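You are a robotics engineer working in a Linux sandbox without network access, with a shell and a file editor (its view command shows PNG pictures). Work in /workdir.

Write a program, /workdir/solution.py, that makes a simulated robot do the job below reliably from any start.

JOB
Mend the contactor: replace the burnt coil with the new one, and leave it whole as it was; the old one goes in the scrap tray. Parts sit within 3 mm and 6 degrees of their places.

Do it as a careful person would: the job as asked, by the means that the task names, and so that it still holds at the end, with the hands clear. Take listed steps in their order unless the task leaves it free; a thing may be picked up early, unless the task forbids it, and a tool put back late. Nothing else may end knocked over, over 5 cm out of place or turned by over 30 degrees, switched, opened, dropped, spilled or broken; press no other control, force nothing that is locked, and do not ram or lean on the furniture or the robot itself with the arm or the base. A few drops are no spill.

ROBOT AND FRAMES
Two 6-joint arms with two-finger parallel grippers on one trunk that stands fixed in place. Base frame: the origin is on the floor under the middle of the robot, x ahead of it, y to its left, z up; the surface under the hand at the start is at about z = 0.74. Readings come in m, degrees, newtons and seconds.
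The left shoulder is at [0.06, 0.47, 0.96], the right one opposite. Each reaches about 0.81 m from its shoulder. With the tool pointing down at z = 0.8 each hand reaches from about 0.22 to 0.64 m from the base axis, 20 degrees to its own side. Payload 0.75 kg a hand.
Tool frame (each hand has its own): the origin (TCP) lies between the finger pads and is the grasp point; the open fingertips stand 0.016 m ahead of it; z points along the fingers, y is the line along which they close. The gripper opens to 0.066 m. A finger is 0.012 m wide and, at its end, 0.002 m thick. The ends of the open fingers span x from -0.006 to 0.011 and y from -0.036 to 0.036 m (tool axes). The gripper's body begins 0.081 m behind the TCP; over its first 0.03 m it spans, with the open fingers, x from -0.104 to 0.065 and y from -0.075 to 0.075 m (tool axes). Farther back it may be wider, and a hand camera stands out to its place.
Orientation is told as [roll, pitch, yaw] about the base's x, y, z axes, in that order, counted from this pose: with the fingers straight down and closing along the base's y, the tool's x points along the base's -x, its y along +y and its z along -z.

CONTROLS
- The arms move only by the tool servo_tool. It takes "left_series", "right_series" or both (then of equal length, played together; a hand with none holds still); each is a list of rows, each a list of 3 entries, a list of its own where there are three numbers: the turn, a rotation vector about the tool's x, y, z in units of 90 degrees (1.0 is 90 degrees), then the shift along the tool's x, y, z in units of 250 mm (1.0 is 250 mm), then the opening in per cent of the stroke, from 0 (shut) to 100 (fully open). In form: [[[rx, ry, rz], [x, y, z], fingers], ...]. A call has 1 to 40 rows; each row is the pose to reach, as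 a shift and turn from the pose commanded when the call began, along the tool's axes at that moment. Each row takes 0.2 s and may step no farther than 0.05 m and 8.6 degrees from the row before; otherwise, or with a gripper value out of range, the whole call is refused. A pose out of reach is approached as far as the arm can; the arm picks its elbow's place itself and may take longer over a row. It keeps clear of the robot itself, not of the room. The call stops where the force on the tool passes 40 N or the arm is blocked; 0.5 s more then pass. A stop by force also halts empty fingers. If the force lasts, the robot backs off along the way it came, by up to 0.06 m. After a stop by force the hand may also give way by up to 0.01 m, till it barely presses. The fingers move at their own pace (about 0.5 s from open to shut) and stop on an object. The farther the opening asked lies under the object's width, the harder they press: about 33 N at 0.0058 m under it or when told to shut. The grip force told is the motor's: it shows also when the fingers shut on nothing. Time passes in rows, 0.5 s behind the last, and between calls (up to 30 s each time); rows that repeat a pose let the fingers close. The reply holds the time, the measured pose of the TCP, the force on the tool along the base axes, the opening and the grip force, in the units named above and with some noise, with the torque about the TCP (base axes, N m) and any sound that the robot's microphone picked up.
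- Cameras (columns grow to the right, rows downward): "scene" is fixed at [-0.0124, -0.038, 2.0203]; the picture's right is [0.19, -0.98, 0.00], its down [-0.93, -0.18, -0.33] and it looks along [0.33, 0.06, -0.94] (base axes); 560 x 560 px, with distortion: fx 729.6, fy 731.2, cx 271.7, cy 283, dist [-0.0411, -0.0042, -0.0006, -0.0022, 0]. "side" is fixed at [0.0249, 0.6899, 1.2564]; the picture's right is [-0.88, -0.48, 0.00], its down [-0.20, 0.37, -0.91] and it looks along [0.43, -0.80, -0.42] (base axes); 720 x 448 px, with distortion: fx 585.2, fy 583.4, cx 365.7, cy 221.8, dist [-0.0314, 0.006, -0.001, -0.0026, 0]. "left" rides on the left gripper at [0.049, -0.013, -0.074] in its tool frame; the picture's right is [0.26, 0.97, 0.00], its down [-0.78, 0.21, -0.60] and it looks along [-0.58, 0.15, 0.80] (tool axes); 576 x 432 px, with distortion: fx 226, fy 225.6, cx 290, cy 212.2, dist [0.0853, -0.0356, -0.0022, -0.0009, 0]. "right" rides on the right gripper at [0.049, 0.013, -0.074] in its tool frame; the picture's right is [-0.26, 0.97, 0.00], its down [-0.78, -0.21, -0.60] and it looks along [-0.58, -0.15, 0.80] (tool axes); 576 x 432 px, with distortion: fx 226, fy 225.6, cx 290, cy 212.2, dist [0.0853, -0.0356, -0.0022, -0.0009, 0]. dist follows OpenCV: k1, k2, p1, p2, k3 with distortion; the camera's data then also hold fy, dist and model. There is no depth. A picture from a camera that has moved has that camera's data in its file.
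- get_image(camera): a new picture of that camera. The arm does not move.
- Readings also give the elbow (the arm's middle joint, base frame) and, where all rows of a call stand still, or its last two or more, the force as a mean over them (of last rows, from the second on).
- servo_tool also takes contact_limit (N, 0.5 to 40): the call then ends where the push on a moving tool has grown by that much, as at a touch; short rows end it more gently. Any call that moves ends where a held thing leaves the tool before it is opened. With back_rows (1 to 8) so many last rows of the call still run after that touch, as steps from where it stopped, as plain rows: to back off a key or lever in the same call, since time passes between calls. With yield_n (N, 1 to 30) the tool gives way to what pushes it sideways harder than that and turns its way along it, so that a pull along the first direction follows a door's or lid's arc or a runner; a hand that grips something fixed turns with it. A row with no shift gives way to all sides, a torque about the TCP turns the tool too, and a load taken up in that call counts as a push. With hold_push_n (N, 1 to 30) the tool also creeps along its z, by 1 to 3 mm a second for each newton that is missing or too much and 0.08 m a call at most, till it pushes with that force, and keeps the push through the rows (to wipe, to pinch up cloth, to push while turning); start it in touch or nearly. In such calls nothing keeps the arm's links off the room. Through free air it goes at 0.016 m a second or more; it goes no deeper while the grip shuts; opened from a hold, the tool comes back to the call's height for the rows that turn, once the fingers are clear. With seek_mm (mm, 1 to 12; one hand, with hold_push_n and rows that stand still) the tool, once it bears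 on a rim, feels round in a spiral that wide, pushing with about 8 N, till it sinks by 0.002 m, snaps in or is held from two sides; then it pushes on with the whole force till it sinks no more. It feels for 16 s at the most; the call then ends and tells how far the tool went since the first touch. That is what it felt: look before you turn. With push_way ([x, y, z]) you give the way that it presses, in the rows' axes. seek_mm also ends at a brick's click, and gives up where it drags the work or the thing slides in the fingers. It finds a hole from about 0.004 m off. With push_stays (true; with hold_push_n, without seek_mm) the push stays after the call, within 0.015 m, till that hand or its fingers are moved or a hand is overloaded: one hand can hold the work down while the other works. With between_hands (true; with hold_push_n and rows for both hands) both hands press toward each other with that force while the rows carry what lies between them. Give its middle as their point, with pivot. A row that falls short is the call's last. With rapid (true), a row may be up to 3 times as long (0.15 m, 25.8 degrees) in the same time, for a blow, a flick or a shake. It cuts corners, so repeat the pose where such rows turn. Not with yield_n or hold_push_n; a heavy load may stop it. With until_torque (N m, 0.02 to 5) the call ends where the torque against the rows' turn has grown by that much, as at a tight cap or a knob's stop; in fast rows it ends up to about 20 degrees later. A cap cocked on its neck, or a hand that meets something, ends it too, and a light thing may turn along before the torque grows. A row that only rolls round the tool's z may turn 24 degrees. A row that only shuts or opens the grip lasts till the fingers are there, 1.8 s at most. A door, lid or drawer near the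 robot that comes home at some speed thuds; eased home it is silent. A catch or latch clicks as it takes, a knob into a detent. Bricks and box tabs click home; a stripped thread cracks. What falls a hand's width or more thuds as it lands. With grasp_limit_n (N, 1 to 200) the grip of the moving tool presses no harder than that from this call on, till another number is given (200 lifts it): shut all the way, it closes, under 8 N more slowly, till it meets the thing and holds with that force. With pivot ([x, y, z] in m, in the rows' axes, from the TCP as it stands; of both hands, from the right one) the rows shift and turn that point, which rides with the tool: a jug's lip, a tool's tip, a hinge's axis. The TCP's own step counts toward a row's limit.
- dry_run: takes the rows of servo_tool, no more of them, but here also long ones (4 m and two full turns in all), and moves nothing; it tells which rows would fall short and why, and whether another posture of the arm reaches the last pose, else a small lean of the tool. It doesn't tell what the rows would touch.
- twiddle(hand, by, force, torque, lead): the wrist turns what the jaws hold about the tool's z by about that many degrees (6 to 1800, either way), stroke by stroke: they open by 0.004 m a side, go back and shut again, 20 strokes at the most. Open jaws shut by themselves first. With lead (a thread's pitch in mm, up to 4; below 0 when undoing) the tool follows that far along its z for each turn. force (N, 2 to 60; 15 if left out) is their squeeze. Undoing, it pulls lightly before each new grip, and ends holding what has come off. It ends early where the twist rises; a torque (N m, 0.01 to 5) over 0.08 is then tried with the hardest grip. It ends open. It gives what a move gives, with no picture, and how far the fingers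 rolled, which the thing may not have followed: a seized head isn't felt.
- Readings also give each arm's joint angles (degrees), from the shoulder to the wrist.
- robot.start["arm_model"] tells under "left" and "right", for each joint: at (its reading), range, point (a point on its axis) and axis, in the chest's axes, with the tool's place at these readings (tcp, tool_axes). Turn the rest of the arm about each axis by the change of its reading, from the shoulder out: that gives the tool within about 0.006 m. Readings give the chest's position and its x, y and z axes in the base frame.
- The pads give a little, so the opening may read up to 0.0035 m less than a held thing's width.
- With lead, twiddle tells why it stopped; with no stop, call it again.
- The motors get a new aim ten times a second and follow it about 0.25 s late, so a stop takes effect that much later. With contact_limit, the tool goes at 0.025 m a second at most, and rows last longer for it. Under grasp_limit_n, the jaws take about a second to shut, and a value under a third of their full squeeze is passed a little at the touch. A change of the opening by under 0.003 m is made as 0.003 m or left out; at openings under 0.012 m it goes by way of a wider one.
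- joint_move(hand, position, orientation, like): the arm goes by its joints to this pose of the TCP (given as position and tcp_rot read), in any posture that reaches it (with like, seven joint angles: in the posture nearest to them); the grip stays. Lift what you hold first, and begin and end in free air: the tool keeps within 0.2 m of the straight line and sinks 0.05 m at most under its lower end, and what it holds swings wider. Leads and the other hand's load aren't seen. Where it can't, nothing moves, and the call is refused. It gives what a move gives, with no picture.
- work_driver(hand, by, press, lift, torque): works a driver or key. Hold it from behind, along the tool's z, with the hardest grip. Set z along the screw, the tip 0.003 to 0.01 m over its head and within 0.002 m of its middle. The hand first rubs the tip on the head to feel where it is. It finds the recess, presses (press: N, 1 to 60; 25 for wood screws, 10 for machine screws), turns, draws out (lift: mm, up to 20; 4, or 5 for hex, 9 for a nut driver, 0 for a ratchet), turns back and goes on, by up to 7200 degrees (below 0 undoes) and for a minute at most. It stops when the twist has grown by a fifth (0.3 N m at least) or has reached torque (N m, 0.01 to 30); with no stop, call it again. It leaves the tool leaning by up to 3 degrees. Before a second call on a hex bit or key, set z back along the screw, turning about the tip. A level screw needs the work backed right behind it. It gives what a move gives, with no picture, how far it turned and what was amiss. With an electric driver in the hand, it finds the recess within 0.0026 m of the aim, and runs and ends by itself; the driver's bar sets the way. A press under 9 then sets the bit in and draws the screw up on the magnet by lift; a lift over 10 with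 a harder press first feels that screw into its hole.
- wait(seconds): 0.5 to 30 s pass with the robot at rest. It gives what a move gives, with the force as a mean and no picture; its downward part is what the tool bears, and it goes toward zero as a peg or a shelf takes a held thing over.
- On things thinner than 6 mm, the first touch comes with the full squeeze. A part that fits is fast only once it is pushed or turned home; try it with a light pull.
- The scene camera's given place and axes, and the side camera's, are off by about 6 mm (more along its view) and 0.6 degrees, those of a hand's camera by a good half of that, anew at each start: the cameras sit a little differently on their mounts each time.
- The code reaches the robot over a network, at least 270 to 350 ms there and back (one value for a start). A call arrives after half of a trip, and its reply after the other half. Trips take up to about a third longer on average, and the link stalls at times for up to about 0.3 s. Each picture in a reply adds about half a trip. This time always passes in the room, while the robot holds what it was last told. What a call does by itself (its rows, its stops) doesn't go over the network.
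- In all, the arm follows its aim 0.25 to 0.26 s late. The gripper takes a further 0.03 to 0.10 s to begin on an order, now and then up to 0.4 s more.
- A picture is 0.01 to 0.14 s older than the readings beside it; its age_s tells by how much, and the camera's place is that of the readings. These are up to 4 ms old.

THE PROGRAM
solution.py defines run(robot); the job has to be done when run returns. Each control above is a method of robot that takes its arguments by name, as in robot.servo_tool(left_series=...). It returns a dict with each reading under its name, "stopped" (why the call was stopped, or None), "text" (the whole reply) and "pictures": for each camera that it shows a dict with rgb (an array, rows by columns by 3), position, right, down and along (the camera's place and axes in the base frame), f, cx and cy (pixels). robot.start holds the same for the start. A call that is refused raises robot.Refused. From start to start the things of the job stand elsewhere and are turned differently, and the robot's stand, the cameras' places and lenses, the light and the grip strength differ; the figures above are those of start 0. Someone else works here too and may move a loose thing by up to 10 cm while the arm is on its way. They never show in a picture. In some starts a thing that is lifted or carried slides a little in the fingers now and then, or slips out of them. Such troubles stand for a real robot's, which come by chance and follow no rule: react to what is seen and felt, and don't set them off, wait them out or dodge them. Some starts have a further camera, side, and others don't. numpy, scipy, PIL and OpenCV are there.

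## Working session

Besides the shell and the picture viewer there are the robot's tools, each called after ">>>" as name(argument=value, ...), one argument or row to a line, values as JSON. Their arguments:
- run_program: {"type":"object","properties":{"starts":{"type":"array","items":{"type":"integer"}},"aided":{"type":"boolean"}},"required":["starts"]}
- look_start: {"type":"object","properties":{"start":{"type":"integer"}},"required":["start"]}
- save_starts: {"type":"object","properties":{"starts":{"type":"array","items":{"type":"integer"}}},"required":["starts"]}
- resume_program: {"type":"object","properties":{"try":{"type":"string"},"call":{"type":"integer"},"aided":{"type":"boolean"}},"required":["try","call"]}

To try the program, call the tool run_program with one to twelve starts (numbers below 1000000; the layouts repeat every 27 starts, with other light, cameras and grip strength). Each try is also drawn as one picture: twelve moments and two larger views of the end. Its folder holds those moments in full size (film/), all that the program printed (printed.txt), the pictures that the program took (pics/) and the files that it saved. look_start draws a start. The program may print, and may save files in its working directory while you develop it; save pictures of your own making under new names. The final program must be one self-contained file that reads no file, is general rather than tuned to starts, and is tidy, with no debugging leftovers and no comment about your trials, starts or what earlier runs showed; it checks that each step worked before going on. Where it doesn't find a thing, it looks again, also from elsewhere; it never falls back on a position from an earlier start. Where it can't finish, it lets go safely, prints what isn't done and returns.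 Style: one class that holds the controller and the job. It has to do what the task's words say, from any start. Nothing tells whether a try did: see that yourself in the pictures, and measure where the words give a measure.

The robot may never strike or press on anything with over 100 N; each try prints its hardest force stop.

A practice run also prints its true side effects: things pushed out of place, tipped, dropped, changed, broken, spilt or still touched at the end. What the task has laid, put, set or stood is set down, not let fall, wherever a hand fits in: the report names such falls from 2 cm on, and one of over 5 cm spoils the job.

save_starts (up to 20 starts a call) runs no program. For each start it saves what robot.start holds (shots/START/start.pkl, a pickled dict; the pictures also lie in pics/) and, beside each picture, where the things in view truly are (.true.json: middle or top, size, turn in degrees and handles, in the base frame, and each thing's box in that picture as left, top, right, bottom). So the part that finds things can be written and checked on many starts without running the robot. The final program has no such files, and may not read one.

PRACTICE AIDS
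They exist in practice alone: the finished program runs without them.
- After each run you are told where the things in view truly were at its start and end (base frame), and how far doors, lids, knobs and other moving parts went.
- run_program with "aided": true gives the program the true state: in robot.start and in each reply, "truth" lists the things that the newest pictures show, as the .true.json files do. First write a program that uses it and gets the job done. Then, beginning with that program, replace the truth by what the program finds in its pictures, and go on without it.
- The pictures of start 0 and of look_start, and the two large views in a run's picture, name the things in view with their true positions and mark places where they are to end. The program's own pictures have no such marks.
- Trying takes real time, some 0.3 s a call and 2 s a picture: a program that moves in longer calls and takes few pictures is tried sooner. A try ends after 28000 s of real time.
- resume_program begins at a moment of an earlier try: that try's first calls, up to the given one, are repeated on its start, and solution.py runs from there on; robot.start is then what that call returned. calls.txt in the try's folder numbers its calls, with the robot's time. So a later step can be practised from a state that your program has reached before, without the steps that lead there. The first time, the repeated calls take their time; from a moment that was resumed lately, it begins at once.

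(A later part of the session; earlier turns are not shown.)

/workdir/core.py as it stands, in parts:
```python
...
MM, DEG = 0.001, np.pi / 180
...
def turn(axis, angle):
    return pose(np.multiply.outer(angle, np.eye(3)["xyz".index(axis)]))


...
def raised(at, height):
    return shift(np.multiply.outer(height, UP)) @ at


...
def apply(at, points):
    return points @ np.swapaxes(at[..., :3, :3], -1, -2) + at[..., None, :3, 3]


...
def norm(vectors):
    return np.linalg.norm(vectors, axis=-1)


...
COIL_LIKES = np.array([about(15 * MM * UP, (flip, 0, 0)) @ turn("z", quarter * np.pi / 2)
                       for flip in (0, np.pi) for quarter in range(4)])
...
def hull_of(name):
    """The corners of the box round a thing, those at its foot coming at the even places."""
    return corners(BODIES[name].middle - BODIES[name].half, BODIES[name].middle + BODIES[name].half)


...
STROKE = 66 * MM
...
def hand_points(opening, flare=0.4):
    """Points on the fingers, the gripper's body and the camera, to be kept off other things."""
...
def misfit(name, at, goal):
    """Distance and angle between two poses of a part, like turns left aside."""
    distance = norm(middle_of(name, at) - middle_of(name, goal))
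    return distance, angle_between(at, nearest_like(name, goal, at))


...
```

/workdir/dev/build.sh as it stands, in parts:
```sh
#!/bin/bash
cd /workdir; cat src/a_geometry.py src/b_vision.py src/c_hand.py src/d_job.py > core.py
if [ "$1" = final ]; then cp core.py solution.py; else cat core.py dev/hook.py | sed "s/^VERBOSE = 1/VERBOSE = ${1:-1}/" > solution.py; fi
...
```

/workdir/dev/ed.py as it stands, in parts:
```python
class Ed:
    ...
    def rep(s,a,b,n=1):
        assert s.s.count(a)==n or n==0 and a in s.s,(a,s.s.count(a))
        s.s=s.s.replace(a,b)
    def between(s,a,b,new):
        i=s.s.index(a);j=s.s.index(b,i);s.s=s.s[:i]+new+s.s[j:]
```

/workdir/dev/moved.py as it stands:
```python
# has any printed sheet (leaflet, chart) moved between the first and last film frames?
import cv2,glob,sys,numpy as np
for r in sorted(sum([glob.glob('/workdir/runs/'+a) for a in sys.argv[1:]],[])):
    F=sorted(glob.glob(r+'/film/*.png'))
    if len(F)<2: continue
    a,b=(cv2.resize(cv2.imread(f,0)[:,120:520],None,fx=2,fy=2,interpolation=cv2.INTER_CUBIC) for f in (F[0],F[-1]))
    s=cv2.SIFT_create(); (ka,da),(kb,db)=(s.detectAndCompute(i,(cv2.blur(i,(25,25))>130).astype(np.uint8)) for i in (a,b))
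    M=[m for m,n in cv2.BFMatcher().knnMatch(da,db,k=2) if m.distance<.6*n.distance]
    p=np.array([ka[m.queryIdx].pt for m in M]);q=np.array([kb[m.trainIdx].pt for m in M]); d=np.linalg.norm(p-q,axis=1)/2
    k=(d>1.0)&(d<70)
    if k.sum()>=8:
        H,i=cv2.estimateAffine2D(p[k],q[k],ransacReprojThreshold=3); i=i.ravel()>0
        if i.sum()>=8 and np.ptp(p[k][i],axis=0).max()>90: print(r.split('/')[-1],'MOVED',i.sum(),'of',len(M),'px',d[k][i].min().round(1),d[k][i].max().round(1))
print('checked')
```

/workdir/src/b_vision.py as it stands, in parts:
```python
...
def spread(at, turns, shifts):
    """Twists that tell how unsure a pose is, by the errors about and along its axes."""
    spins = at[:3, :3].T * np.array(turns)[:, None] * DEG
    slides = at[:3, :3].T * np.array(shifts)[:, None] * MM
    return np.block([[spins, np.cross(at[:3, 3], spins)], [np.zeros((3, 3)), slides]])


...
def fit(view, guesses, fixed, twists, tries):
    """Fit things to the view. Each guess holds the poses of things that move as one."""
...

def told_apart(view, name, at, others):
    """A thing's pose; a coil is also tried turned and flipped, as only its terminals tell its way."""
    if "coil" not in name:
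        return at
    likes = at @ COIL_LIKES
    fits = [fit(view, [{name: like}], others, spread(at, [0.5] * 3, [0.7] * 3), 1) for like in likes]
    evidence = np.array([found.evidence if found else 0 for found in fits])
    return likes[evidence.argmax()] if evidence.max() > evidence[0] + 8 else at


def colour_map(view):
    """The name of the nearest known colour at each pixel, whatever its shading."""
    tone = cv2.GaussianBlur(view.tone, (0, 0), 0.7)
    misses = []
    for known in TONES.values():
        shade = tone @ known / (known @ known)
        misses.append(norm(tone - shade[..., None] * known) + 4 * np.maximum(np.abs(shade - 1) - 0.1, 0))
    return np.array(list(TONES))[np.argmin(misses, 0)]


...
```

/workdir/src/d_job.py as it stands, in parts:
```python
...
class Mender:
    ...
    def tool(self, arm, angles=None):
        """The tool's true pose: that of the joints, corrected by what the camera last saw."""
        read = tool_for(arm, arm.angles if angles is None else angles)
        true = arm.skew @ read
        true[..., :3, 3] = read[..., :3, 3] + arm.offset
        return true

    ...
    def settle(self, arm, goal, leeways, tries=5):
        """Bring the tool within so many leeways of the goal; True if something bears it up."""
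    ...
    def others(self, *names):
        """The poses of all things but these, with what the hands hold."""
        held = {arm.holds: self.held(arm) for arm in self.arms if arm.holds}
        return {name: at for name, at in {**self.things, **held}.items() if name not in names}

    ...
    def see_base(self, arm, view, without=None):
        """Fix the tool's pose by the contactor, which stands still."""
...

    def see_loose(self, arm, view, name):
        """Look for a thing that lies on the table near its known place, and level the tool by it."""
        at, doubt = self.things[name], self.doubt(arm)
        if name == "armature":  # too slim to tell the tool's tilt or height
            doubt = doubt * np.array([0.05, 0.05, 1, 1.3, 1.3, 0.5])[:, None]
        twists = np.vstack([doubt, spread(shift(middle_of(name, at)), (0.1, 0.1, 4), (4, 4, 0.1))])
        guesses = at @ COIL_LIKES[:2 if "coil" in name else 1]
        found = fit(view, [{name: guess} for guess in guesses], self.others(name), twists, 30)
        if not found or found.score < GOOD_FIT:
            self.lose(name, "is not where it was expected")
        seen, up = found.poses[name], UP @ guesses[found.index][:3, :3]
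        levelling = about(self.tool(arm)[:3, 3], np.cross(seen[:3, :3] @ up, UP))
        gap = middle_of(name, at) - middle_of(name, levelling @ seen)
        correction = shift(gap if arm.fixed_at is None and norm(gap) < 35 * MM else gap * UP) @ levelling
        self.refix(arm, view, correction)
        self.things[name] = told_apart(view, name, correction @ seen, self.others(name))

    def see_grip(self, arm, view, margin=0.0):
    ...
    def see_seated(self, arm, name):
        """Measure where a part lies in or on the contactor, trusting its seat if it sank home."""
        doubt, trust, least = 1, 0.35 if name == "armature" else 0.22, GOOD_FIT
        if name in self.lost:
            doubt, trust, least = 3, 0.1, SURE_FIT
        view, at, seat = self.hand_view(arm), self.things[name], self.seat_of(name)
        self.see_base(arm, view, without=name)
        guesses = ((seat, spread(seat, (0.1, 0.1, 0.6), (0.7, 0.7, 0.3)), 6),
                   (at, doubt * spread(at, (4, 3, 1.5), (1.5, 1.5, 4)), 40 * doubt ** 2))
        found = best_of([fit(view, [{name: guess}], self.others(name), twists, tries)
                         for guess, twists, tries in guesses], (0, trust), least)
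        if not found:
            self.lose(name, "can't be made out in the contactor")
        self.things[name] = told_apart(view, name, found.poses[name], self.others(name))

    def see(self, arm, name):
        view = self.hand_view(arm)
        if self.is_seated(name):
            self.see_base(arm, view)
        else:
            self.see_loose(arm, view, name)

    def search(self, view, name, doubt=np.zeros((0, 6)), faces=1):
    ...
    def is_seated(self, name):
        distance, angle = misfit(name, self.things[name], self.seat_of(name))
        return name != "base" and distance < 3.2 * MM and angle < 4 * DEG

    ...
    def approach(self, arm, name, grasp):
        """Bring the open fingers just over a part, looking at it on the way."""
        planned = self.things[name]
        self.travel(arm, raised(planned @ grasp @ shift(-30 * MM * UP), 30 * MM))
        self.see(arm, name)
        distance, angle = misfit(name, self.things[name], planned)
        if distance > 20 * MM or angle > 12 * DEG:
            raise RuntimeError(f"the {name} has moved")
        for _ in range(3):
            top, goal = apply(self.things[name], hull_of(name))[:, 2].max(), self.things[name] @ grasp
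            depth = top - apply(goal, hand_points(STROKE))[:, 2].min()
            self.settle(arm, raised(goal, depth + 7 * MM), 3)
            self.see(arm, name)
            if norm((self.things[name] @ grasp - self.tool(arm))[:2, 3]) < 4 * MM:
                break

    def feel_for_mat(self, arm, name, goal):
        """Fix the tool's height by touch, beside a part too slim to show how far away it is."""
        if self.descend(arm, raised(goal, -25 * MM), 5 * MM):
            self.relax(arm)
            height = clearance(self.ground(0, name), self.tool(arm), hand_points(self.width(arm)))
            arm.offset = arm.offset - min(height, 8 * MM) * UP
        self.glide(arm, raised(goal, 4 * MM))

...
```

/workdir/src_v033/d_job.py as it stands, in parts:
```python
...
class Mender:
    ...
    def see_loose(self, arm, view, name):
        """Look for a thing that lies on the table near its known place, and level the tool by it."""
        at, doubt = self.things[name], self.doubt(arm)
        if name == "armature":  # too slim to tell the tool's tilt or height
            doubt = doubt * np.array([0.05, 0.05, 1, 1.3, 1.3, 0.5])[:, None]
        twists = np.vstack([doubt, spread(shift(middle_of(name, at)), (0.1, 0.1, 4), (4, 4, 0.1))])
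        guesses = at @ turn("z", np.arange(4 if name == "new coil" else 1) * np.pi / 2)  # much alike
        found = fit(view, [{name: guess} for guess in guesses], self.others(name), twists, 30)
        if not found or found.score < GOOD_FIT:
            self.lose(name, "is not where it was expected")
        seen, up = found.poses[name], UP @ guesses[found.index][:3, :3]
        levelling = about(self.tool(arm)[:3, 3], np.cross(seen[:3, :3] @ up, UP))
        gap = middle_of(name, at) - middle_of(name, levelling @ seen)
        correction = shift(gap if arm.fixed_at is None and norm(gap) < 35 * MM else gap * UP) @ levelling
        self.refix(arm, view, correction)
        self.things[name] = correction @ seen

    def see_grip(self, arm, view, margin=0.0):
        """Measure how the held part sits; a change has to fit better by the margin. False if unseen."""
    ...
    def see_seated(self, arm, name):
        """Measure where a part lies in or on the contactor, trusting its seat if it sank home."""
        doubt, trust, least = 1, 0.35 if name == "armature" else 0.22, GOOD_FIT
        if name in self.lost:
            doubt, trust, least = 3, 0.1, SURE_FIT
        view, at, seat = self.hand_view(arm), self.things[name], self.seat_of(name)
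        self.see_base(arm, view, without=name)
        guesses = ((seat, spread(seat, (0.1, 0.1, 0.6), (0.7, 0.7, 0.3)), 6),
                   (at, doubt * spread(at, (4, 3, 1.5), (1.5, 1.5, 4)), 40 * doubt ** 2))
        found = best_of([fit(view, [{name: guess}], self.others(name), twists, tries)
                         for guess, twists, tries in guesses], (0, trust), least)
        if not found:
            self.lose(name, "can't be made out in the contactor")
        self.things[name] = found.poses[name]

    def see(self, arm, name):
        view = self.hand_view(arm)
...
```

View /workdir/pics/m.png

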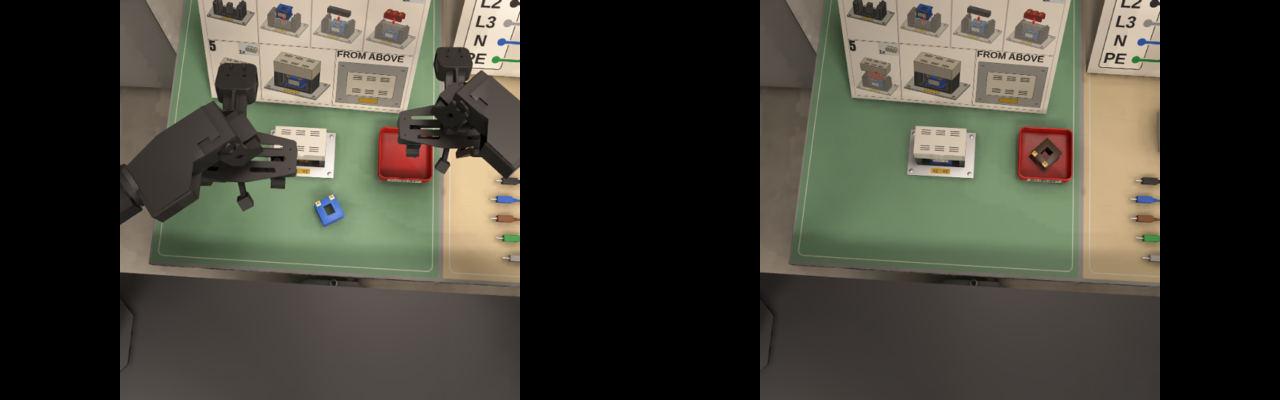

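```bash
cd /workdir && cat > /tmp/e5.py <<'E'
exec(open('/workdir/dev/ed.py').read())
with Ed('src/b_vision.py') as e:
    e.between('def told_apart(','def colour_map(view):','''def likeliest(view, guesses, others):
    """The best of some guesses that differ only in small marks; the first has a head start."""
    twists = spread(next(iter(guesses[0].values())), [0.5] * 3, [0.7] * 3)
    fits = [fit(view, [guess], others, twists, 1) for guess in guesses]
    evidence = np.array([found.evidence if found else 0.0 for found in fits])
    evidence[0] += 8
    return guesses[evidence.argmax()]


''')
with Ed('src/d_job.py') as e:
    e.rep('''        self.things[name] = told_apart(view, name, correction @ seen, self.others(name))
''','''        self.things[name] = correction @ seen
        self.see_terminals(view, name)
''')
    e.rep('''        self.things[name] = told_apart(view, name, found.poses[name], self.others(name))
''','''        self.things[name] = found.poses[name]
        self.see_terminals(view, name)
''')
    e.rep('''    def see_loose(self, arm, view, name):
''','''    def see_label(self, view):
        """Check by its label and the old coil's terminals which way round the contactor stands."""
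        whole = self.others("tray", "new coil")
        ways = [{name: at @ turn("z", angle) for name, at in whole.items()} for angle in (0, np.pi)]
        self.things.update(likeliest(view, ways, self.others(*whole)))

    def see_terminals(self, view, name):
        """Check by its terminals which way round and up a coil is."""
        if "coil" in name:
            ways = [{name: at} for at in self.things[name] @ COIL_LIKES]
            self.things.update(likeliest(view, ways, self.others(name)))

    def see_loose(self, arm, view, name):
''')
    e.rep('''        if self.is_seated(name):
            self.see_base(arm, view)
        else:
            self.see_loose(arm, view, name)
''','''        if not self.is_seated(name):
            self.see_loose(arm, view, name)
            return
        self.see_base(arm, view)
        if name == "burnt coil":
            self.see_label(view)
''')
    e.between('''        self.see(arm, name)
        distance, angle = misfit(name, self.things[name], planned)''','''    def feel_for_mat(''','''        for look in range(4):
            self.see(arm, name)
            distance, angle = misfit(name, self.things[name], planned)
            if distance > 20 * MM or angle > 12 * DEG:
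                raise RuntimeError(f"the {name} does not lie as was thought")
            top, goal = apply(self.things[name], hull_of(name))[:, 2].max(), self.things[name] @ grasp
            if look and norm((goal - self.tool(arm))[:2, 3]) < 4 * MM:
                break
            depth = top - apply(goal, hand_points(STROKE))[:, 2].min()
            self.settle(arm, raised(goal, depth + 7 * MM), 3)

''')
E
cat dev/ed.py; python3 /tmp/e5.py && dev/build.sh 2 && awk 'length>108' src/*.py; sed -n '/^def likeliest/,/^def colour_map/p' src/b_vision.py; sed -n '/def approach/,/def feel_for_mat/p' src/d_job.py
```

```text
class Ed:
    def __init__(s,p): s.p='/workdir/'+p; s.s=open(s.p).read()
    def __enter__(s): return s
    def __exit__(s,t,*a):
        if t is None: open(s.p,'w').write(s.s)
    def rep(s,a,b,n=1):
        assert s.s.count(a)==n or n==0 and a in s.s,(a,s.s.count(a))
        s.s=s.s.replace(a,b)
    def between(s,a,b,new):
        i=s.s.index(a);j=s.s.index(b,i);s.s=s.s[:i]+new+s.s[j:]
1477 core.py
def likeliest(view, guesses, others):
    """The best of some guesses that differ only in small marks; the first has a head start."""
    twists = spread(next(iter(guesses[0].values())), [0.5] * 3, [0.7] * 3)
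    fits = [fit(view, [guess], others, twists, 1) for guess in guesses]
    evidence = np.array([found.evidence if found else 0.0 for found in fits])
    evidence[0] += 8
    return guesses[evidence.argmax()]


def colour_map(view):
    def approach(self, arm, name, grasp):
        """Bring the open fingers just over a part, looking at it on the way."""
        planned = self.things[name]
        self.travel(arm, raised(planned @ grasp @ shift(-30 * MM * UP), 30 * MM))
        for look in range(4):
            self.see(arm, name)
            distance, angle = misfit(name, self.things[name], planned)
            if distance > 20 * MM or angle > 12 * DEG:
                raise RuntimeError(f"the {name} does not lie as was thought")
            top, goal = apply(self.things[name], hull_of(name))[:, 2].max(), self.things[name] @ grasp
            if look and norm((goal - self.tool(arm))[:2, 3]) < 4 * MM:
                break
            depth = top - apply(goal, hand_points(STROKE))[:, 2].min()
            self.settle(arm, raised(goal, depth + 7 * MM), 3)

    def feel_for_mat(self, arm, name, goal):
```

>>> run_program(
  starts=[107,114,115,117,118,119,120,121,122,123,124,125],
)

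```text
start 107: the program ran to its end; ended at 438 s after 266 calls; force stops 0; side effects: none; picture: runs/036_start107/film.png
truly, at the start (base frame, m): new coil middle [0.316, -0.001, 0.755], turned -69.0 degrees; arc cover middle [0.45, 0.095, 0.809], turned -90.0 degrees; burnt coil middle [0.45, 0.095, 0.767], turned -90.0 degrees; scrap tray top [0.455, -0.12, 0.744], turned -90.0 degrees; scrap tray middle [0.455, -0.12, 0.755], turned -90.0 degrees; brown plug middle [0.335, -0.321, 0.746], turned -90.0 degrees; blue plug middle [0.375, -0.321, 0.746], turned -90.0 degrees; green plug middle [0.295, -0.333, 0.746], turned -90.0 degrees; black plug middle [0.415, -0.333, 0.746], turned -90.0 degrees; grey plug middle [0.255, -0.345, 0.746], turned -90.0 degrees; leaflet middle [0.689, 0.028, 0.873], turned -90.0 degrees
truly, at the end (base frame, m): new coil middle [0.45, 0.095, 0.767], turned -90.0 degrees; arc cover middle [0.45, 0.095, 0.809], turned -90.0 degrees; burnt coil middle [0.452, -0.119, 0.759], turned -134.0 degrees; scrap tray top [0.455, -0.12, 0.744], turned -90.0 degrees; green plug middle [0.295, -0.333, 0.746], turned -90.0 degrees; grey plug middle [0.255, -0.345, 0.746], turned -90.0 degrees; brown plug middle [0.335, -0.321, 0.746], turned -90.0 degrees; blue plug middle [0.375, -0.321, 0.746], turned -90.0 degrees; black plug middle [0.415, -0.333, 0.746], turned -90.0 degrees; scrap tray middle [0.455, -0.12, 0.755], turned -90.0 degrees; wiring chart middle [0.749, -0.42, 0.873], turned -90.0 degrees
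Trouble: the burnt coil does not lie as was thought.
Trouble: the burnt coil is not where it was expected.
  t=429 call 262 HEARD snap STOP None F=[0.6, 1.7, 21.7] w=0.0
END t 438.1 calls 266 pics 50 cpu 71

start 114: the program ran to its end; ended at 374 s after 233 calls; force stops 0; side effects: none; picture: runs/036_start114/film.png
truly, at the start (base frame, m): new coil middle [0.476, 0.073, 0.755], turned 66.0 degrees; arc cover middle [0.35, 0.045, 0.809], turned -90.0 degrees; burnt coil middle [0.35, 0.045, 0.767], turned -90.0 degrees; scrap tray top [0.355, -0.17, 0.744], turned -90.0 degrees; scrap tray middle [0.355, -0.17, 0.755], turned -90.0 degrees; blue plug middle [0.275, -0.371, 0.746], turned -90.0 degrees; black plug middle [0.315, -0.383, 0.746], turned -90.0 degrees; brown plug middle [0.235, -0.371, 0.746], turned -90.0 degrees; leaflet middle [0.63, -0.017, 0.873], turned -92.0 degrees; green plug middle [0.195, -0.383, 0.746], turned -90.0 degrees
truly, at the end (base frame, m): new coil middle [0.351, 0.045, 0.767], turned -90.0 degrees; arc cover middle [0.35, 0.045, 0.809], turned -90.0 degrees; burnt coil middle [0.356, -0.168, 0.759], turned -105.0 degrees; scrap tray top [0.355, -0.17, 0.744], turned -90.0 degrees; black plug middle [0.315, -0.383, 0.746], turned -90.0 degrees; blue plug middle [0.275, -0.371, 0.746], turned -90.0 degrees; brown plug middle [0.235, -0.371, 0.746], turned -90.0 degrees; green plug middle [0.195, -0.383, 0.746], turned -90.0 degrees; grey plug middle [0.155, -0.395, 0.746], turned -90.0 degrees; wiring chart middle [0.649, -0.47, 0.873], turned -90.0 degrees; scrap tray middle [0.355, -0.17, 0.755], turned -90.0 degrees
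  t=365 call 229 HEARD snap STOP None F=[1.3, -0.4, 15.0] w=0.0
END t 374.2 calls 233 pics 45 cpu 49

start 115: the program ran to its end; ended at 369 s after 248 calls; force stops 0; side effects: none; picture: runs/036_start115/film.png
truly, at the start (base frame, m): new coil middle [0.491, 0.188, 0.755], turned 89.0 degrees; arc cover middle [0.4, 0.145, 0.809], turned -90.0 degrees; burnt coil middle [0.4, 0.145, 0.767], turned -90.0 degrees; scrap tray top [0.405, -0.07, 0.744], turned -90.0 degrees; scrap tray middle [0.405, -0.07, 0.755], turned -90.0 degrees; brown plug middle [0.285, -0.271, 0.746], turned -90.0 degrees; blue plug middle [0.325, -0.271, 0.746], turned -90.0 degrees; green plug middle [0.245, -0.283, 0.746], turned -90.0 degrees; black plug middle [0.365, -0.283, 0.746], turned -90.0 degrees; grey plug middle [0.205, -0.295, 0.746], turned -90.0 degrees; leaflet middle [0.676, 0.123, 0.873], turned -103.0 degrees
truly, at the end (base frame, m): new coil middle [0.401, 0.145, 0.767], turned -90.0 degrees; arc cover middle [0.4, 0.145, 0.809], turned -90.0 degrees; burnt coil middle [0.401, -0.072, 0.759], turned -45.0 degrees; scrap tray top [0.405, -0.07, 0.744], turned -90.0 degrees; black plug middle [0.365, -0.283, 0.746], turned -90.0 degrees; blue plug middle [0.325, -0.271, 0.746], turned -90.0 degrees; brown plug middle [0.285, -0.271, 0.746], turned -90.0 degrees; green plug middle [0.245, -0.283, 0.746], turned -90.0 degrees; grey plug middle [0.205, -0.295, 0.746], turned -90.0 degrees; wiring chart middle [0.699, -0.37, 0.873], turned -90.0 degrees
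Trouble: the armature is not where it was expected.
  t=360 call 244 HEARD snap STOP None F=[0.0, -0.9, 21.4] w=0.0
END t 368.5 calls 248 pics 48 cpu 52

start 117: the program ran to its end; ended at 486 s after 307 calls; force stops 0; side effects: none; picture: runs/036_start117/film.png
truly, at the start (base frame, m): new coil middle [0.291, -0.033, 0.755], turned -134.0 degrees; arc cover middle [0.45, 0.095, 0.809], turned -90.0 degrees; burnt coil middle [0.45, 0.095, 0.767], turned -90.0 degrees; scrap tray top [0.319, -0.144, 0.744], turned -1.0 degrees; scrap tray middle [0.319, -0.144, 0.755], turned -1.0 degrees; blue plug middle [0.375, -0.321, 0.746], turned -90.0 degrees; brown plug middle [0.335, -0.321, 0.746], turned -90.0 degrees; black plug middle [0.415, -0.333, 0.746], turned -90.0 degrees; green plug middle [0.295, -0.333, 0.746], turned -90.0 degrees; leaflet middle [0.643, 0.019, 0.873], turned -90.0 degrees; grey plug middle [0.255, -0.345, 0.746], turned -90.0 degrees
truly, at the end (base frame, m): new coil middle [0.45, 0.095, 0.767], turned -90.0 degrees; arc cover middle [0.45, 0.095, 0.809], turned -90.0 degrees; burnt coil middle [0.319, -0.145, 0.759], turned -107.0 degrees; scrap tray top [0.32, -0.143, 0.744], turned -1.0 degrees; green plug middle [0.295, -0.333, 0.746], turned -90.0 degrees; brown plug middle [0.335, -0.321, 0.746], turned -90.0 degrees; blue plug middle [0.375, -0.321, 0.746], turned -90.0 degrees; black plug middle [0.415, -0.333, 0.746], turned -90.0 degrees; grey plug middle [0.255, -0.345, 0.746], turned -90.0 degrees; scrap tray middle [0.32, -0.143, 0.755], turned -1.0 degrees; wiring chart middle [0.749, -0.42, 0.873], turned -90.0 degrees
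Trouble: the burnt coil left the fingers.
Trouble: the cover left the fingers.
  t=477 call 303 HEARD snap STOP None F=[3.8, -3.0, 23.5] w=0.0
END t 485.5 calls 307 pics 57 cpu 76

start 118: the program ran to its end; ended at 356 s after 238 calls; force stops 0; side effects: none; picture: runs/036_start118/film.png
truly, at the start (base frame, m): new coil middle [0.329, 0.025, 0.755], turned 70.0 degrees; arc cover middle [0.5, 0.145, 0.809], turned -90.0 degrees; burnt coil middle [0.5, 0.145, 0.767], turned -90.0 degrees; scrap tray top [0.487, 0.009, 0.744], turned -84.0 degrees; scrap tray middle [0.487, 0.009, 0.755], turned -84.0 degrees; green plug middle [0.345, -0.283, 0.746], turned -90.0 degrees; brown plug middle [0.385, -0.271, 0.746], turned -90.0 degrees; grey plug middle [0.305, -0.295, 0.746], turned -90.0 degrees; blue plug middle [0.425, -0.271, 0.746], turned -90.0 degrees; black plug middle [0.465, -0.283, 0.746], turned -90.0 degrees
truly, at the end (base frame, m): new coil middle [0.5, 0.145, 0.767], turned -90.0 degrees; arc cover middle [0.5, 0.145, 0.809], turned -90.0 degrees; burnt coil middle [0.488, 0.008, 0.759], turned -38.0 degrees; scrap tray top [0.487, 0.009, 0.744], turned -84.0 degrees; grey plug middle [0.305, -0.295, 0.746], turned -90.0 degrees; green plug middle [0.345, -0.283, 0.746], turned -90.0 degrees; brown plug middle [0.385, -0.271, 0.746], turned -90.0 degrees; blue plug middle [0.425, -0.271, 0.746], turned -90.0 degrees; black plug middle [0.465, -0.283, 0.746], turned -90.0 degrees
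  t=347 call 234 HEARD snap STOP None F=[5.8, -4.8, 23.3] w=0.0
END t 355.8 calls 238 pics 45 cpu 46

start 119: the program ran to its end; ended at 557 s after 323 calls; force stops 0; side effects: none; picture: runs/036_start119/film.png
truly, at the start (base frame, m): new coil middle [0.322, -0.048, 0.755], turned 125.0 degrees; arc cover middle [0.5, 0.095, 0.809], turned -90.0 degrees; burnt coil middle [0.5, 0.095, 0.767], turned -90.0 degrees; scrap tray top [0.493, -0.067, 0.744], turned -106.0 degrees; scrap tray middle [0.493, -0.067, 0.755], turned -106.0 degrees; brown plug middle [0.385, -0.321, 0.746], turned -90.0 degrees; blue plug middle [0.425, -0.321, 0.746], turned -90.0 degrees; green plug middle [0.345, -0.333, 0.746], turned -90.0 degrees; grey plug middle [0.305, -0.345, 0.746], turned -90.0 degrees; black plug middle [0.465, -0.333, 0.746], turned -90.0 degrees
truly, at the end (base frame, m): new coil middle [0.501, 0.095, 0.767], turned -90.0 degrees; arc cover middle [0.5, 0.095, 0.809], turned -90.0 degrees; burnt coil middle [0.492, -0.066, 0.759], turned -46.0 degrees; scrap tray top [0.493, -0.067, 0.744], turned -106.0 degrees; grey plug middle [0.305, -0.345, 0.746], turned -90.0 degrees; green plug middle [0.345, -0.333, 0.746], turned -90.0 degrees; brown plug middle [0.385, -0.321, 0.746], turned -90.0 degrees; blue plug middle [0.425, -0.321, 0.746], turned -90.0 degrees; black plug middle [0.465, -0.333, 0.746], turned -90.0 degrees
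Trouble: the new coil is not where it was expected.
  t=546 call 319 HEARD snap STOP None F=[-3.3, 3.3, 23.9] w=0.0
END t 556.3 calls 323 pics 56 cpu 79

start 120: the program ran to its end; ended at 678 s after 273 calls; force stops 0; side effects: none; picture: runs/036_start120/film.png
truly, at the start (base frame, m): new coil middle [0.332, -0.021, 0.755], turned 150.0 degrees; arc cover middle [0.45, 0.195, 0.809], turned -90.0 degrees; burnt coil middle [0.45, 0.195, 0.767], turned -90.0 degrees; scrap tray top [0.325, 0.156, 0.744], turned 11.0 degrees; scrap tray middle [0.325, 0.156, 0.755], turned 11.0 degrees; brown plug middle [0.335, -0.221, 0.746], turned -90.0 degrees; green plug middle [0.295, -0.233, 0.746], turned -90.0 degrees; blue plug middle [0.375, -0.221, 0.746], turned -90.0 degrees; grey plug middle [0.255, -0.245, 0.746], turned -90.0 degrees; leaflet middle [0.632, 0.168, 0.873], turned -85.0 degrees
truly, at the end (base frame, m): new coil middle [0.332, -0.021, 0.755], turned 150.0 degrees; arc cover middle [0.443, 0.21, 0.811], turned -80.0 degrees; burnt coil middle [0.45, 0.195, 0.767], turned -90.0 degrees; scrap tray top [0.325, 0.156, 0.744], turned 11.0 degrees; grey plug middle [0.255, -0.245, 0.746], turned -90.0 degrees; green plug middle [0.295, -0.233, 0.746], turned -90.0 degrees; brown plug middle [0.335, -0.221, 0.746], turned -90.0 degrees; black plug middle [0.415, -0.233, 0.746], turned -90.0 degrees; blue plug middle [0.375, -0.221, 0.746], turned -90.0 degrees; scrap tray middle [0.325, 0.156, 0.755], turned 11.0 degrees; leaflet middle [0.632, 0.168, 0.873], turned -85.0 degrees
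Trouble: the cover does not let the fingers down beside it.
Trouble: the cover does not let the fingers down beside it.
Trouble: the cover does not let the fingers down beside it.
Trouble: the cover does not let the fingers down beside it.
Trouble: the cover does not let the fingers down beside it.
Not done: cover to aside, carrier to aside, armature to aside, burnt coil to tray, new coi
END t 677.6 calls 273 pics 60 cpu 289

start 121: the program ran to its end; ended at 2627 s after 510 calls; force stops 0; side effects: none; picture: runs/036_start121/film.png
truly, at the start (base frame, m): new coil middle [0.414, 0.008, 0.755], turned 75.0 degrees; arc cover middle [0.55, 0.195, 0.809], turned -90.0 degrees; burnt coil middle [0.55, 0.195, 0.767], turned -90.0 degrees; scrap tray top [0.542, 0.047, 0.744], turned 68.0 degrees; green plug middle [0.395, -0.233, 0.746], turned -90.0 degrees; brown plug middle [0.435, -0.221, 0.746], turned -90.0 degrees; grey plug middle [0.355, -0.245, 0.746], turned -90.0 degrees; scrap tray middle [0.542, 0.047, 0.755], turned 68.0 degrees; blue plug middle [0.475, -0.221, 0.746], turned -90.0 degrees; black plug middle [0.515, -0.233, 0.746], turned -90.0 degrees
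truly, at the end (base frame, m): new coil middle [0.414, 0.008, 0.755], turned 75.0 degrees; iron armature middle [0.385, 0.363, 0.748], turned -90.0 degrees; contact carrier middle [0.487, 0.363, 0.75], turned -90.0 degrees; arc cover middle [0.404, 0.199, 0.757], turned -90.0 degrees; burnt coil middle [0.568, 0.072, 0.771], turned 159.0 degrees; scrap tray top [0.543, 0.049, 0.744], turned 69.0 degrees; grey plug middle [0.355, -0.245, 0.746], turned -90.0 degrees; green plug middle [0.395, -0.233, 0.746], turned -90.0 degrees; brown plug middle [0.435, -0.221, 0.746], turned -90.0 degrees; blue plug middle [0.475, -0.221, 0.746], turned -90.0 degrees; black plug middle [0.515, -0.233, 0.746], turned -90.0 degrees
Trouble: the burnt coil was not found.
Trouble: the burnt coil was not found.
Trouble: the burnt coil was not found.
Trouble: the burnt coil was not found.
Trouble: the burnt coil was not found.
Not done: burnt coil to tray, new coil to seat, armature to seat, carrier to seat, cover t
END t 2627.3 calls 510 pics 191 cpu 1774

start 122: the program ran to its end; ended at 343 s after 232 calls; force stops 0; side effects: none; picture: runs/036_start122/film.png
truly, at the start (base frame, m): new coil middle [0.324, -0.018, 0.755], turned 28.0 degrees; arc cover middle [0.45, 0.145, 0.809], turned -90.0 degrees; burnt coil middle [0.45, 0.145, 0.767], turned -90.0 degrees; scrap tray top [0.455, -0.07, 0.744], turned -90.0 degrees; scrap tray middle [0.455, -0.07, 0.755], turned -90.0 degrees; brown plug middle [0.335, -0.271, 0.746], turned -90.0 degrees; blue plug middle [0.375, -0.271, 0.746], turned -90.0 degrees; green plug middle [0.295, -0.283, 0.746], turned -90.0 degrees; black plug middle [0.415, -0.283, 0.746], turned -90.0 degrees; grey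 plug middle [0.255, -0.295, 0.746], turned -90.0 degrees; leaflet middle [0.684, 0.131, 0.873], turned -95.0 degrees
truly, at the end (base frame, m): new coil middle [0.45, 0.145, 0.767], turned -90.0 degrees; arc cover middle [0.45, 0.145, 0.809], turned -90.0 degrees; burnt coil middle [0.45, -0.075, 0.759], turned -44.0 degrees; scrap tray top [0.455, -0.07, 0.744], turned -90.0 degrees; green plug middle [0.295, -0.283, 0.746], turned -90.0 degrees; grey plug middle [0.255, -0.295, 0.746], turned -90.0 degrees; brown plug middle [0.335, -0.271, 0.746], turned -90.0 degrees; blue plug middle [0.375, -0.271, 0.746], turned -90.0 degrees; black plug middle [0.415, -0.283, 0.746], turned -90.0 degrees
  t=334 call 228 HEARD snap STOP None F=[-7.4, 4.3, 26.5] w=0.0
END t 342.9 calls 232 pics 43 cpu 43

start 123: the program ran to its end; ended at 401 s after 261 calls; force stops 0; side effects: none; picture: runs/036_start123/film.png
truly, at the start (base frame, m): new coil middle [0.357, -0.118, 0.755], turned 119.0 degrees; arc cover middle [0.45, 0.045, 0.809], turned -90.0 degrees; burnt coil middle [0.45, 0.045, 0.767], turned -90.0 degrees; scrap tray top [0.331, 0.011, 0.744], turned 87.0 degrees; scrap tray middle [0.331, 0.011, 0.755], turned 87.0 degrees; brown plug middle [0.335, -0.371, 0.746], turned -90.0 degrees; blue plug middle [0.375, -0.371, 0.746], turned -90.0 degrees; green plug middle [0.295, -0.383, 0.746], turned -90.0 degrees; black plug middle [0.415, -0.383, 0.746], turned -90.0 degrees; grey plug middle [0.255, -0.395, 0.746], turned -90.0 degrees
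truly, at the end (base frame, m): new coil middle [0.451, 0.044, 0.767], turned -90.0 degrees; arc cover middle [0.45, 0.045, 0.809], turned -90.0 degrees; burnt coil middle [0.331, 0.011, 0.759], turned -63.0 degrees; scrap tray top [0.331, 0.011, 0.744], turned 87.0 degrees; green plug middle [0.295, -0.383, 0.746], turned -90.0 degrees; brown plug middle [0.335, -0.371, 0.746], turned -90.0 degrees; grey plug middle [0.255, -0.395, 0.746], turned -90.0 degrees; blue plug middle [0.375, -0.371, 0.746], turned -90.0 degrees; black plug middle [0.415, -0.383, 0.746], turned -90.0 degrees; wiring chart middle [0.749, -0.47, 0.873], turned -90.0 degrees
  t=391 call 257 HEARD snap STOP None F=[-0.2, 2.5, 20.8] w=0.0
END t 400.5 calls 261 pics 48 cpu 50

start 124: the program ran to its end; ended at 435 s after 261 calls; force stops 0; side effects: none; picture: runs/036_start124/film.png
truly, at the start (base frame, m): new coil middle [0.314, -0.221, 0.755], turned 91.0 degrees; arc cover middle [0.4, 0.045, 0.809], turned -90.0 degrees; burnt coil middle [0.4, 0.045, 0.767], turned -90.0 degrees; scrap tray top [0.373, -0.114, 0.744], turned -84.0 degrees; leaflet middle [0.672, 0.016, 0.873], turned -89.0 degrees; scrap tray middle [0.373, -0.114, 0.755], turned -84.0 degrees; brown plug middle [0.285, -0.371, 0.746], turned -90.0 degrees; blue plug middle [0.325, -0.371, 0.746], turned -90.0 degrees; green plug middle [0.245, -0.383, 0.746], turned -90.0 degrees; black plug middle [0.365, -0.383, 0.746], turned -90.0 degrees; grey plug middle [0.205, -0.395, 0.746], turned -90.0 degrees
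truly, at the end (base frame, m): new coil middle [0.401, 0.044, 0.767], turned -90.0 degrees; arc cover middle [0.4, 0.045, 0.809], turned -90.0 degrees; burnt coil middle [0.371, -0.117, 0.759], turned -172.0 degrees; scrap tray top [0.373, -0.114, 0.744], turned -84.0 degrees; black plug middle [0.365, -0.383, 0.746], turned -90.0 degrees; blue plug middle [0.325, -0.371, 0.746], turned -90.0 degrees; brown plug middle [0.285, -0.371, 0.746], turned -90.0 degrees; green plug middle [0.245, -0.383, 0.746], turned -90.0 degrees; grey plug middle [0.205, -0.395, 0.746], turned -90.0 degrees; wiring chart middle [0.699, -0.47, 0.873], turned -90.0 degrees; scrap tray middle [0.373, -0.114, 0.755], turned -84.0 degrees
Trouble: the new coil is not where it was expected.
  t=426 call 257 HEARD snap STOP None F=[0.8, 2.8, 21.2] w=0.0
END t 435.2 calls 261 pics 49 cpu 66

start 125: the program ran to its end; ended at 350 s after 242 calls; force stops 0; side effects: none; picture: runs/036_start125/film.png
truly, at the start (base frame, m): new coil middle [0.333, 0.179, 0.755], turned -134.0 degrees; arc cover middle [0.45, 0.195, 0.809], turned -90.0 degrees; burnt coil middle [0.45, 0.195, 0.767], turned -90.0 degrees; scrap tray top [0.343, -0.031, 0.744], turned 131.0 degrees; scrap tray middle [0.343, -0.031, 0.755], turned 131.0 degrees; brown plug middle [0.335, -0.221, 0.746], turned -90.0 degrees; blue plug middle [0.375, -0.221, 0.746], turned -90.0 degrees; green plug middle [0.295, -0.233, 0.746], turned -90.0 degrees; black plug middle [0.415, -0.233, 0.746], turned -90.0 degrees; grey plug middle [0.255, -0.245, 0.746], turned -90.0 degrees; leaflet middle [0.65, 0.141, 0.873], turned -80.0 degrees
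truly, at the end (base frame, m): new coil middle [0.451, 0.195, 0.767], turned -90.0 degrees; arc cover middle [0.45, 0.195, 0.809], turned -90.0 degrees; burnt coil middle [0.342, -0.029, 0.759], turned -64.0 degrees; scrap tray top [0.343, -0.031, 0.744], turned 131.0 degrees; grey plug middle [0.255, -0.245, 0.746], turned -90.0 degrees; green plug middle [0.295, -0.233, 0.746], turned -90.0 degrees; brown plug middle [0.335, -0.221, 0.746], turned -90.0 degrees; black plug middle [0.415, -0.233, 0.746], turned -90.0 degrees; blue plug middle [0.375, -0.221, 0.746], turned -90.0 degrees
  t=341 call 238 HEARD snap STOP None F=[-4.2, 3.8, 21.5] w=0.0
END t 349.6 calls 242 pics 44 cpu 45
```

```bash
cd /workdir; python3 dev/moved.py '036*'; sed -n 1,75p runs/036_start120/log.txt | cut -c1-220
```

```text
checked
   mount left 0.94 [ 42.97 -12.76 -69.27]
   mount right 0.94 [ 46.43   8.59 -74.79]
     mv t=3 travel n=9 z=239.2 e=[ 0.1  0.5 -0.8] want=[ 13.9  -11.28  35.35   0.1  -24.82  13.8 ] miss=[ 0.14  0.22 -0.05 -0.04  0.06  0.2 ] F=[14.1, -1.8, 4.9]
     mv t=8 travel n=22 z=238.1 e=[-0.5  0.  -1.9] want=[-64.67 -54.76  75.56   0.01 -21.76 -64.6 ] miss=[-0.13 -0.02  0.4   0.18 -0.43 -0.1 ] F=[13.9, 0.5, 4.0]
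   fit p0 ['base', 'cover'] s=0.16 n=425 u=0.3 d=[ 0.67  2.44 -0.01] r=[-0.01  0.   -0.15]
   fit p0 ['base', 'cover'] s=0.58 n=475 u=0.3 d=[ 2.71 -0.77 -0.04] r=[-0.   -0.01 -0.13]
   fit p0 ['base', 'cover'] s=0.25 n=415 u=1.6 d=[17.46 -4.38 -0.  ] r=[-0.   -0.    3.92]
  t=8 p0 SEARCH base 0.58/475 [447.34 193.88] up=[0. 0. 1.]; 0.25/415 [595.44  13.12] up=[0. 0. 1.]; 0.16/425 [ 334.06 -107.09] up=[0. 0. 1.];
   fit p0 ['tray'] s=0.69 n=241 u=0.8 d=[-1.45  2.28  0.02] r=[-0.   -0.   -3.97]
   fit p0 ['tray'] s=0.29 n=245 u=1.5 d=[ -7.75 -11.06  -0.01] r=[ 0.   -0.   -0.31]
   fit p0 ['tray'] s=0.03 n=225 u=2.9 d=[-24.22 -10.37  -0.01] r=[ 0.   -0.    0.83]
  t=8 p0 SEARCH tray 0.69/241 [320.15 158.59] up=[0. 0. 1.]; 0.29/245 [354.8  207.25] up=[0. 0. 1.];
   fit p0 ['new coil'] s=0.80 n=138 u=0.8 d=[ 7.52 -0.87  0.01] r=[ 0.    0.   -0.35]
   fit p0 ['new coil'] s=0.80 n=138 u=2.9 d=[-26.78   7.21  -0.03] r=[ 0.   -0.   -0.05]
   fit p0 ['new coil'] s=0.81 n=138 u=3.5 d=[-5.68 33.12 -0.03] r=[ 0.    0.   -0.23]
  t=8 p0 SEARCH new coil 0.80/138 [328.8  -17.62] up=[0. 0. 1.]; 0.80/138 [329.33 -17.84] up=[0. 0. 1.]; 0.81/138 [329.21 -17.94] up=[0. 0. 1.];
t=8 call 3 p1 PLAN cover->aside left via=aside up=[0. 0. 1.]>[0. 0. 1.] from [447.34 191.38 822.  ] lean -0 span 0.481 roll 54 to [299.99 337.5  770.  ] lean -0 span 0.274 roll 61
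     mv t=19 travel n=15 z=137.1 e=[-2.24  2.02 -4.9 ] want=[-35.87  43.54 -38.59   0.04  -5.18  54.19] miss=[-0.04  0.26  0.58  0.21 -0.14 -0.39] F=[-4.7, 3.0, 3.1]
   mount left 0.94 [ 42.97 -12.76 -69.27]
   fit p1 ['base', 'cover', 'carrier', 'armature', 'burnt coil'] s=0.94 n=942 u=1.2 d=[ 4.15  8.15 -2.68] r=[ 2.29  0.75 -1.42]
     mv t=23 glide n=4 z=108.5 e=[-1.59  1.41 -2.45] want=[ 0.2   4.06 -1.04  1.36 -1.77  1.31] miss=[-0.05  0.1   0.36  0.21 -0.04 -0.01] F=[-14.1, 9.3, 1.5]
     mv t=24 nudge n=1 z=111.7 e=[0.68 0.08 0.81] want=[ 0.   -0.29  0.    0.   -0.41  0.  ] miss=[ 0.06 -0.09 -0.02 -0.01 -0.07  0.  ] F=[4.6, -4.0, -4.8]
   mount left 0.94 [ 42.97 -12.76 -69.27]
   fit p2 ['base', 'cover', 'carrier', 'armature', 'burnt coil'] s=0.93 n=945 u=0.4 d=[-0.22 -0.4   0.08] r=[-0.13 -0.09 -0.2 ]
     mv t=26 nudge n=1 z=107.6 e=[ 1.39 -0.87  1.52] want=[ 0.    0.66  0.   -0.32 -0.28  0.26] miss=[ 0.04 -0.13 -0.1  -0.06 -0.23  0.24] F=[-10.2, 6.0, 2.7]
     mv t=28 nudge n=1 z=100.7 e=[ 0.29 -0.09  0.02] want=[ 0.    0.83  0.    0.    0.   -0.25] miss=[ 0.01  0.03 -0.06  0.    0.   -0.05] F=[-10.0, 7.1, 3.5]
     mv t=29 nudge n=1 z=95.8 e=[ 1.01 -0.66  0.94] want=[ 0.    0.69  0.    0.   -0.4   0.  ] miss=[ 0.01 -0.1  -0.03  0.   -0.23  0.  ] F=[-6.6, 3.8, 4.7]
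     mv t=30 nudge n=1 z=89.3 e=[-0.15 -0.02 -1.27] want=[0.   0.62 0.   0.   0.   0.  ] miss=[-0.01  0.17 -0.03 -0.   -0.02  0.  ] F=[-14.2, 10.1, -0.7]
     mv t=31 nudge n=1 z=83.0 e=[-0.7   0.51 -0.58] want=[ 0.    0.67  0.    0.   -0.6   0.  ] miss=[-0.    0.12 -0.09 -0.    0.32  0.  ] F=[-12.4, 9.4, 2.8]
  t=31 descend touch=False e=[-0.23  0.33 -0.54] F=[-12.4, 9.4, 2.8]
  t=32 grip 55.2 F=[-18.0, 13.2, 1.5] skew=[-2.15 -0.67  1.62] off=[-5.09 -3.69  2.76]
  t=35 call 15 HEARD pop STOP stopped in row 8 (left hand): the held thing left the tool; the commanded pose is now the measured one F=[-3.3, 3.2, -1.5] w=0.0
     mv t=35 travel n=16 z=133.5 e=[ 114.51 -100.72   88.6 ] want=[  6.23 -23.47  53.35   2.62 -31.12   3.6 ] miss=[ -4.23   9.67 -40.02  -1.72  31.24  -1.9 ] F=[-3.3, 3.2, -1.5]
Trouble: the cover left the fingers.
     mv t=45 travel n=13 z=239.4 e=[-0.35 -0.71 -0.55] want=[ 32.65 -35.92  24.84   0.08   8.96 -57.32] miss=[-0.21  0.06  0.06  0.08  0.03 -0.18] F=[14.4, -1.2, 1.3]
   fit p3 ['cover'] s=0.15 n=253 u=0.7 d=[ 1.15  3.12 -0.  ] r=[-0.    0.    2.85]
   fit p3 ['cover'] s=0.25 n=201 u=2.0 d=[ 17.52 -11.83   0.03] r=[-0.    0.   -1.26]
   fit p3 ['cover'] s=0.22 n=234 u=1.6 d=[  3.21 -15.82   0.02] r=[-0.    0.   -0.04]
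  t=45 p3 SEARCH cover 0.25/201 [584.98 -22.31] up=[0. 0. 1.]; 0.22/234 [ 332.32 -105.43] up=[0. 0. 1.]; 0.15/253 [531.05 355.96] up=[0. 0. 1.];
     mv t=51 travel n=14 z=167.7 e=[ 1.45 -0.15 -3.08] want=[-34.22  36.84 -34.31  -1.04  -6.14   1.47] miss=[ 0.06  0.56 -0.29  0.07 -0.07  0.03] F=[-14.9, 11.6, -2.7]
   mount left 0.94 [ 42.97 -12.76 -69.27]
   fit p4 ['base', 'carrier', 'armature', 'burnt coil'] s=0.31 n=1155 u=0.7 d=[ 2.67  0.4  -0.13] r=[ 0.67  0.33 -0.02]
   fit p4 ['base', 'carrier', 'armature', 'burnt coil'] s=0.31 n=1186 u=0.3 d=[ 2.64  0.69 -0.32] r=[ 0.15  0.28 -0.04]
   fit p4 ['cover'] s=0.98 n=794 u=3.6 d=[14.87  7.83 -7.52] r=[-8.92  5.61 -2.68]
   mount left 0.94 [ 42.97 -12.76 -69.27]
   fit p5 ['base', 'carrier', 'armature', 'burnt coil'] s=0.91 n=287 u=0.5 d=[ 0.53  3.15 -1.44] r=[ 0.54 -0.01  0.15]
   fit p5 ['cover'] s=0.09 n=749 u=1.4 d=[-0.99  0.01 -0.05] r=[-0.   -0.01 -0.01]
   fit p5 ['cover'] s=0.98 n=796 u=0.5 d=[-2.33 -0.06  0.41] r=[-0.41  0.59 -0.12]
  t=51 SEATED? cover [-0.21 12.14  5.22] [-12.71 -24.51  12.67]
  t=51 p5 PERCH cover 0.98
t=51 call 23 p6 PLAN cover->aside left via=aside up=[ 0.4 -0.3  0.9]>[0. 0. 1.] from [435.42 205.57 824.63] lean 6 span 0.400 roll 14 to [299.99 334.41 769.29] lean -10 span 0.294 roll 42
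     mv t=80 travel n=6 z=159.7 e=[0.74 0.18 0.32] want=[ -7.13  -9.03  19.67  22.11 -21.34  18.93] miss=[ 0.05  0.03 -0.09  0.1   0.02 -0.23] F=[3.8, -2.2, 6.0]
   mount left 0.94 [ 42.97 -12.76 -69.27]
   fit p6 ['cover'] s=0.95 n=805 u=1.0 d=[ 4.68 -3.98  2.54] r=[-0.9   0.5  -0.42]
     mv t=83 glide n=2 z=147.9 e=[-1.77  0.34 -1.3 ] want=[ 1.83  2.81 -2.88 -2.04 -1.02  3.39] miss=[-0.26 -0.01  0.33  0.52  0.04 -0.69] F=[-13.2, 8.7, 1.5]
     mv t=84 nudge n=1 z=148.6 e=[2.13 0.34 0.06] want=[ 0.    0.    0.    0.46 -0.38 -0.29] miss=[ 0.34  0.1  -0.17 -0.35 -0.3   0.49] F=[-7.4, 4.2, 1.7]
     mv t=85 nudge n=1 z=147.6 e=[ 0.77 -0.32 -0.23] want=[ 0.    0.    0.   -0.72  0.3   0.52] miss=[ 0.05  0.08 -0.04  0.03 -0.21 -0.12] F=[-10.5, 9.3, -0.3]
   mount left 0.96 [ 42.8  -12.95 -69.25]
   fit p7 ['cover'] s=0.95 n=675 u=1.0 d=[-1.4   0.25 -2.05] r=[-0.    0.1  -0.03]
     mv t=89 nudge n=1 z=143.0 e=[-0.67 -1.24 -1.35] want=[ 0.    0.61  0.   -0.48  0.32  0.42] miss=[-0.02  0.2  -0.11 -0.52 -0.04  0.28] F=[-9.5, 6.3, -1.2]
     mv t=90 nudge n=1 z=139.6 e=[0.18 0.34 0.1 ] want=[ 0.    0.5   0.    0.69  0.   -0.51] miss=[-0.01 -0.01  0.03  0.18  0.01 -0.09] F=[-6.0, 5.7, 1.4]
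     mv t=91 nudge n=1 z=131.8 e=[ 0.03  1.82 -1.23] want=[ 0.    0.86  0.    0.   -0.55 -0.25] miss=[ 0.04  0.2  -0.07  0.32  0.43 -0.45] F=[-10.0, 10.0, 2.4]
     mv t=92 nudge n=1 z=126.9 e=[-0.01 -0.62 -0.28] want=[ 0.    0.61  0.   -0.2  -0.75  0.27] miss=[-0.03  0.07 -0.06 -0.08 -0.04  0.03] F=[-7.8, 4.6, 2.6]
     mv t=93 nudge n=1 z=122.0 e=[-0.24  0.09  0.53] want=[ 0.    0.72  0.    0.36 -0.28 -0.41] miss=[ 0.09 -0.11  0.02 -0.37  0.02  0.41] F=[-7.5, 6.2, 3.7]
     mv t=94 nudge n=1 z=116.3 e=[ 0.45 -0.89  0.63] want=[ 0.    0.85  0.    0.37 -0.5  -0.53] miss=[-0.   -0.05 -0.02 -0.07 -0.21  0.33] F=[-4.2, 2.8, 4.3]
     mv t=95 nudge n=1 z=112.5 e=[ 0.23 -0.91  1.27] want=[ 0.    0.65  0.    0.23  0.   -0.55] miss=[ 0.01 -0.15 -0.02 -0.22 -0.14  0.55] F=[-3.1, 1.0, 4.8]
     mv t=96 nudge n=1 z=110.7 e=[ 0.72 -0.33  6.61] want=[ 0.    1.12  0.    0.57 -0.52 -1.04] miss=[-0.1  -0.81  0.    0.33  0.34 -0.06] F=[-10.3, 7.9, 13.3]
  t=96 descend touch=True e=[ 2.5  -0.41 24.57] F=[-10.3, 7.9, 13.3]
Trouble: the cover does not let the fingers down beside it.
     mv t=100 glide n=4 z=140.6 e=[-0.9  0.3 -0.1] want=[ 0.   -3.1  -1.67 -1.78  4.44  2.51] miss=[ 0.01 -0.07  0.09 -0.21  0.11  0.19] F=[-2.7, 2.8, -10.1]
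     mv t=106 travel n=15 z=238.3 e=[-1.25  0.99 -1.74] want=[ 39.51 -33.31  19.88 -17.65  26.07 -24.96] miss=[ 0.25  0.04  0.31 -0.06 -0.1   0.16] F=[13.3, -0.3, 1.1]
   fit p8 ['cover'] s=0.15 n=253 u=0.7 d=[1.08 3.3  0.  ] r=[-0.    0.    2.77]
   fit p8 ['cover'] s=0.25 n=201 u=2.0 d=[ 17.57 -11.85   0.03] r=[-0.    0.   -1.25]
   fit p8 ['cover'] s=0.22 n=234 u=1.7 d=[  3.39 -16.01   0.02] r=[-0.   -0.   -0.06]
  t=106 p8 SEARCH cover 0.25/201 [585.03 -22.33] up=[0. 0. 1.]; 0.22/234 [ 334.96 -105.46] up=[0. 0. 1.]; 0.15/253 [530.98 356.13] up=[0. 0. 1.];
```

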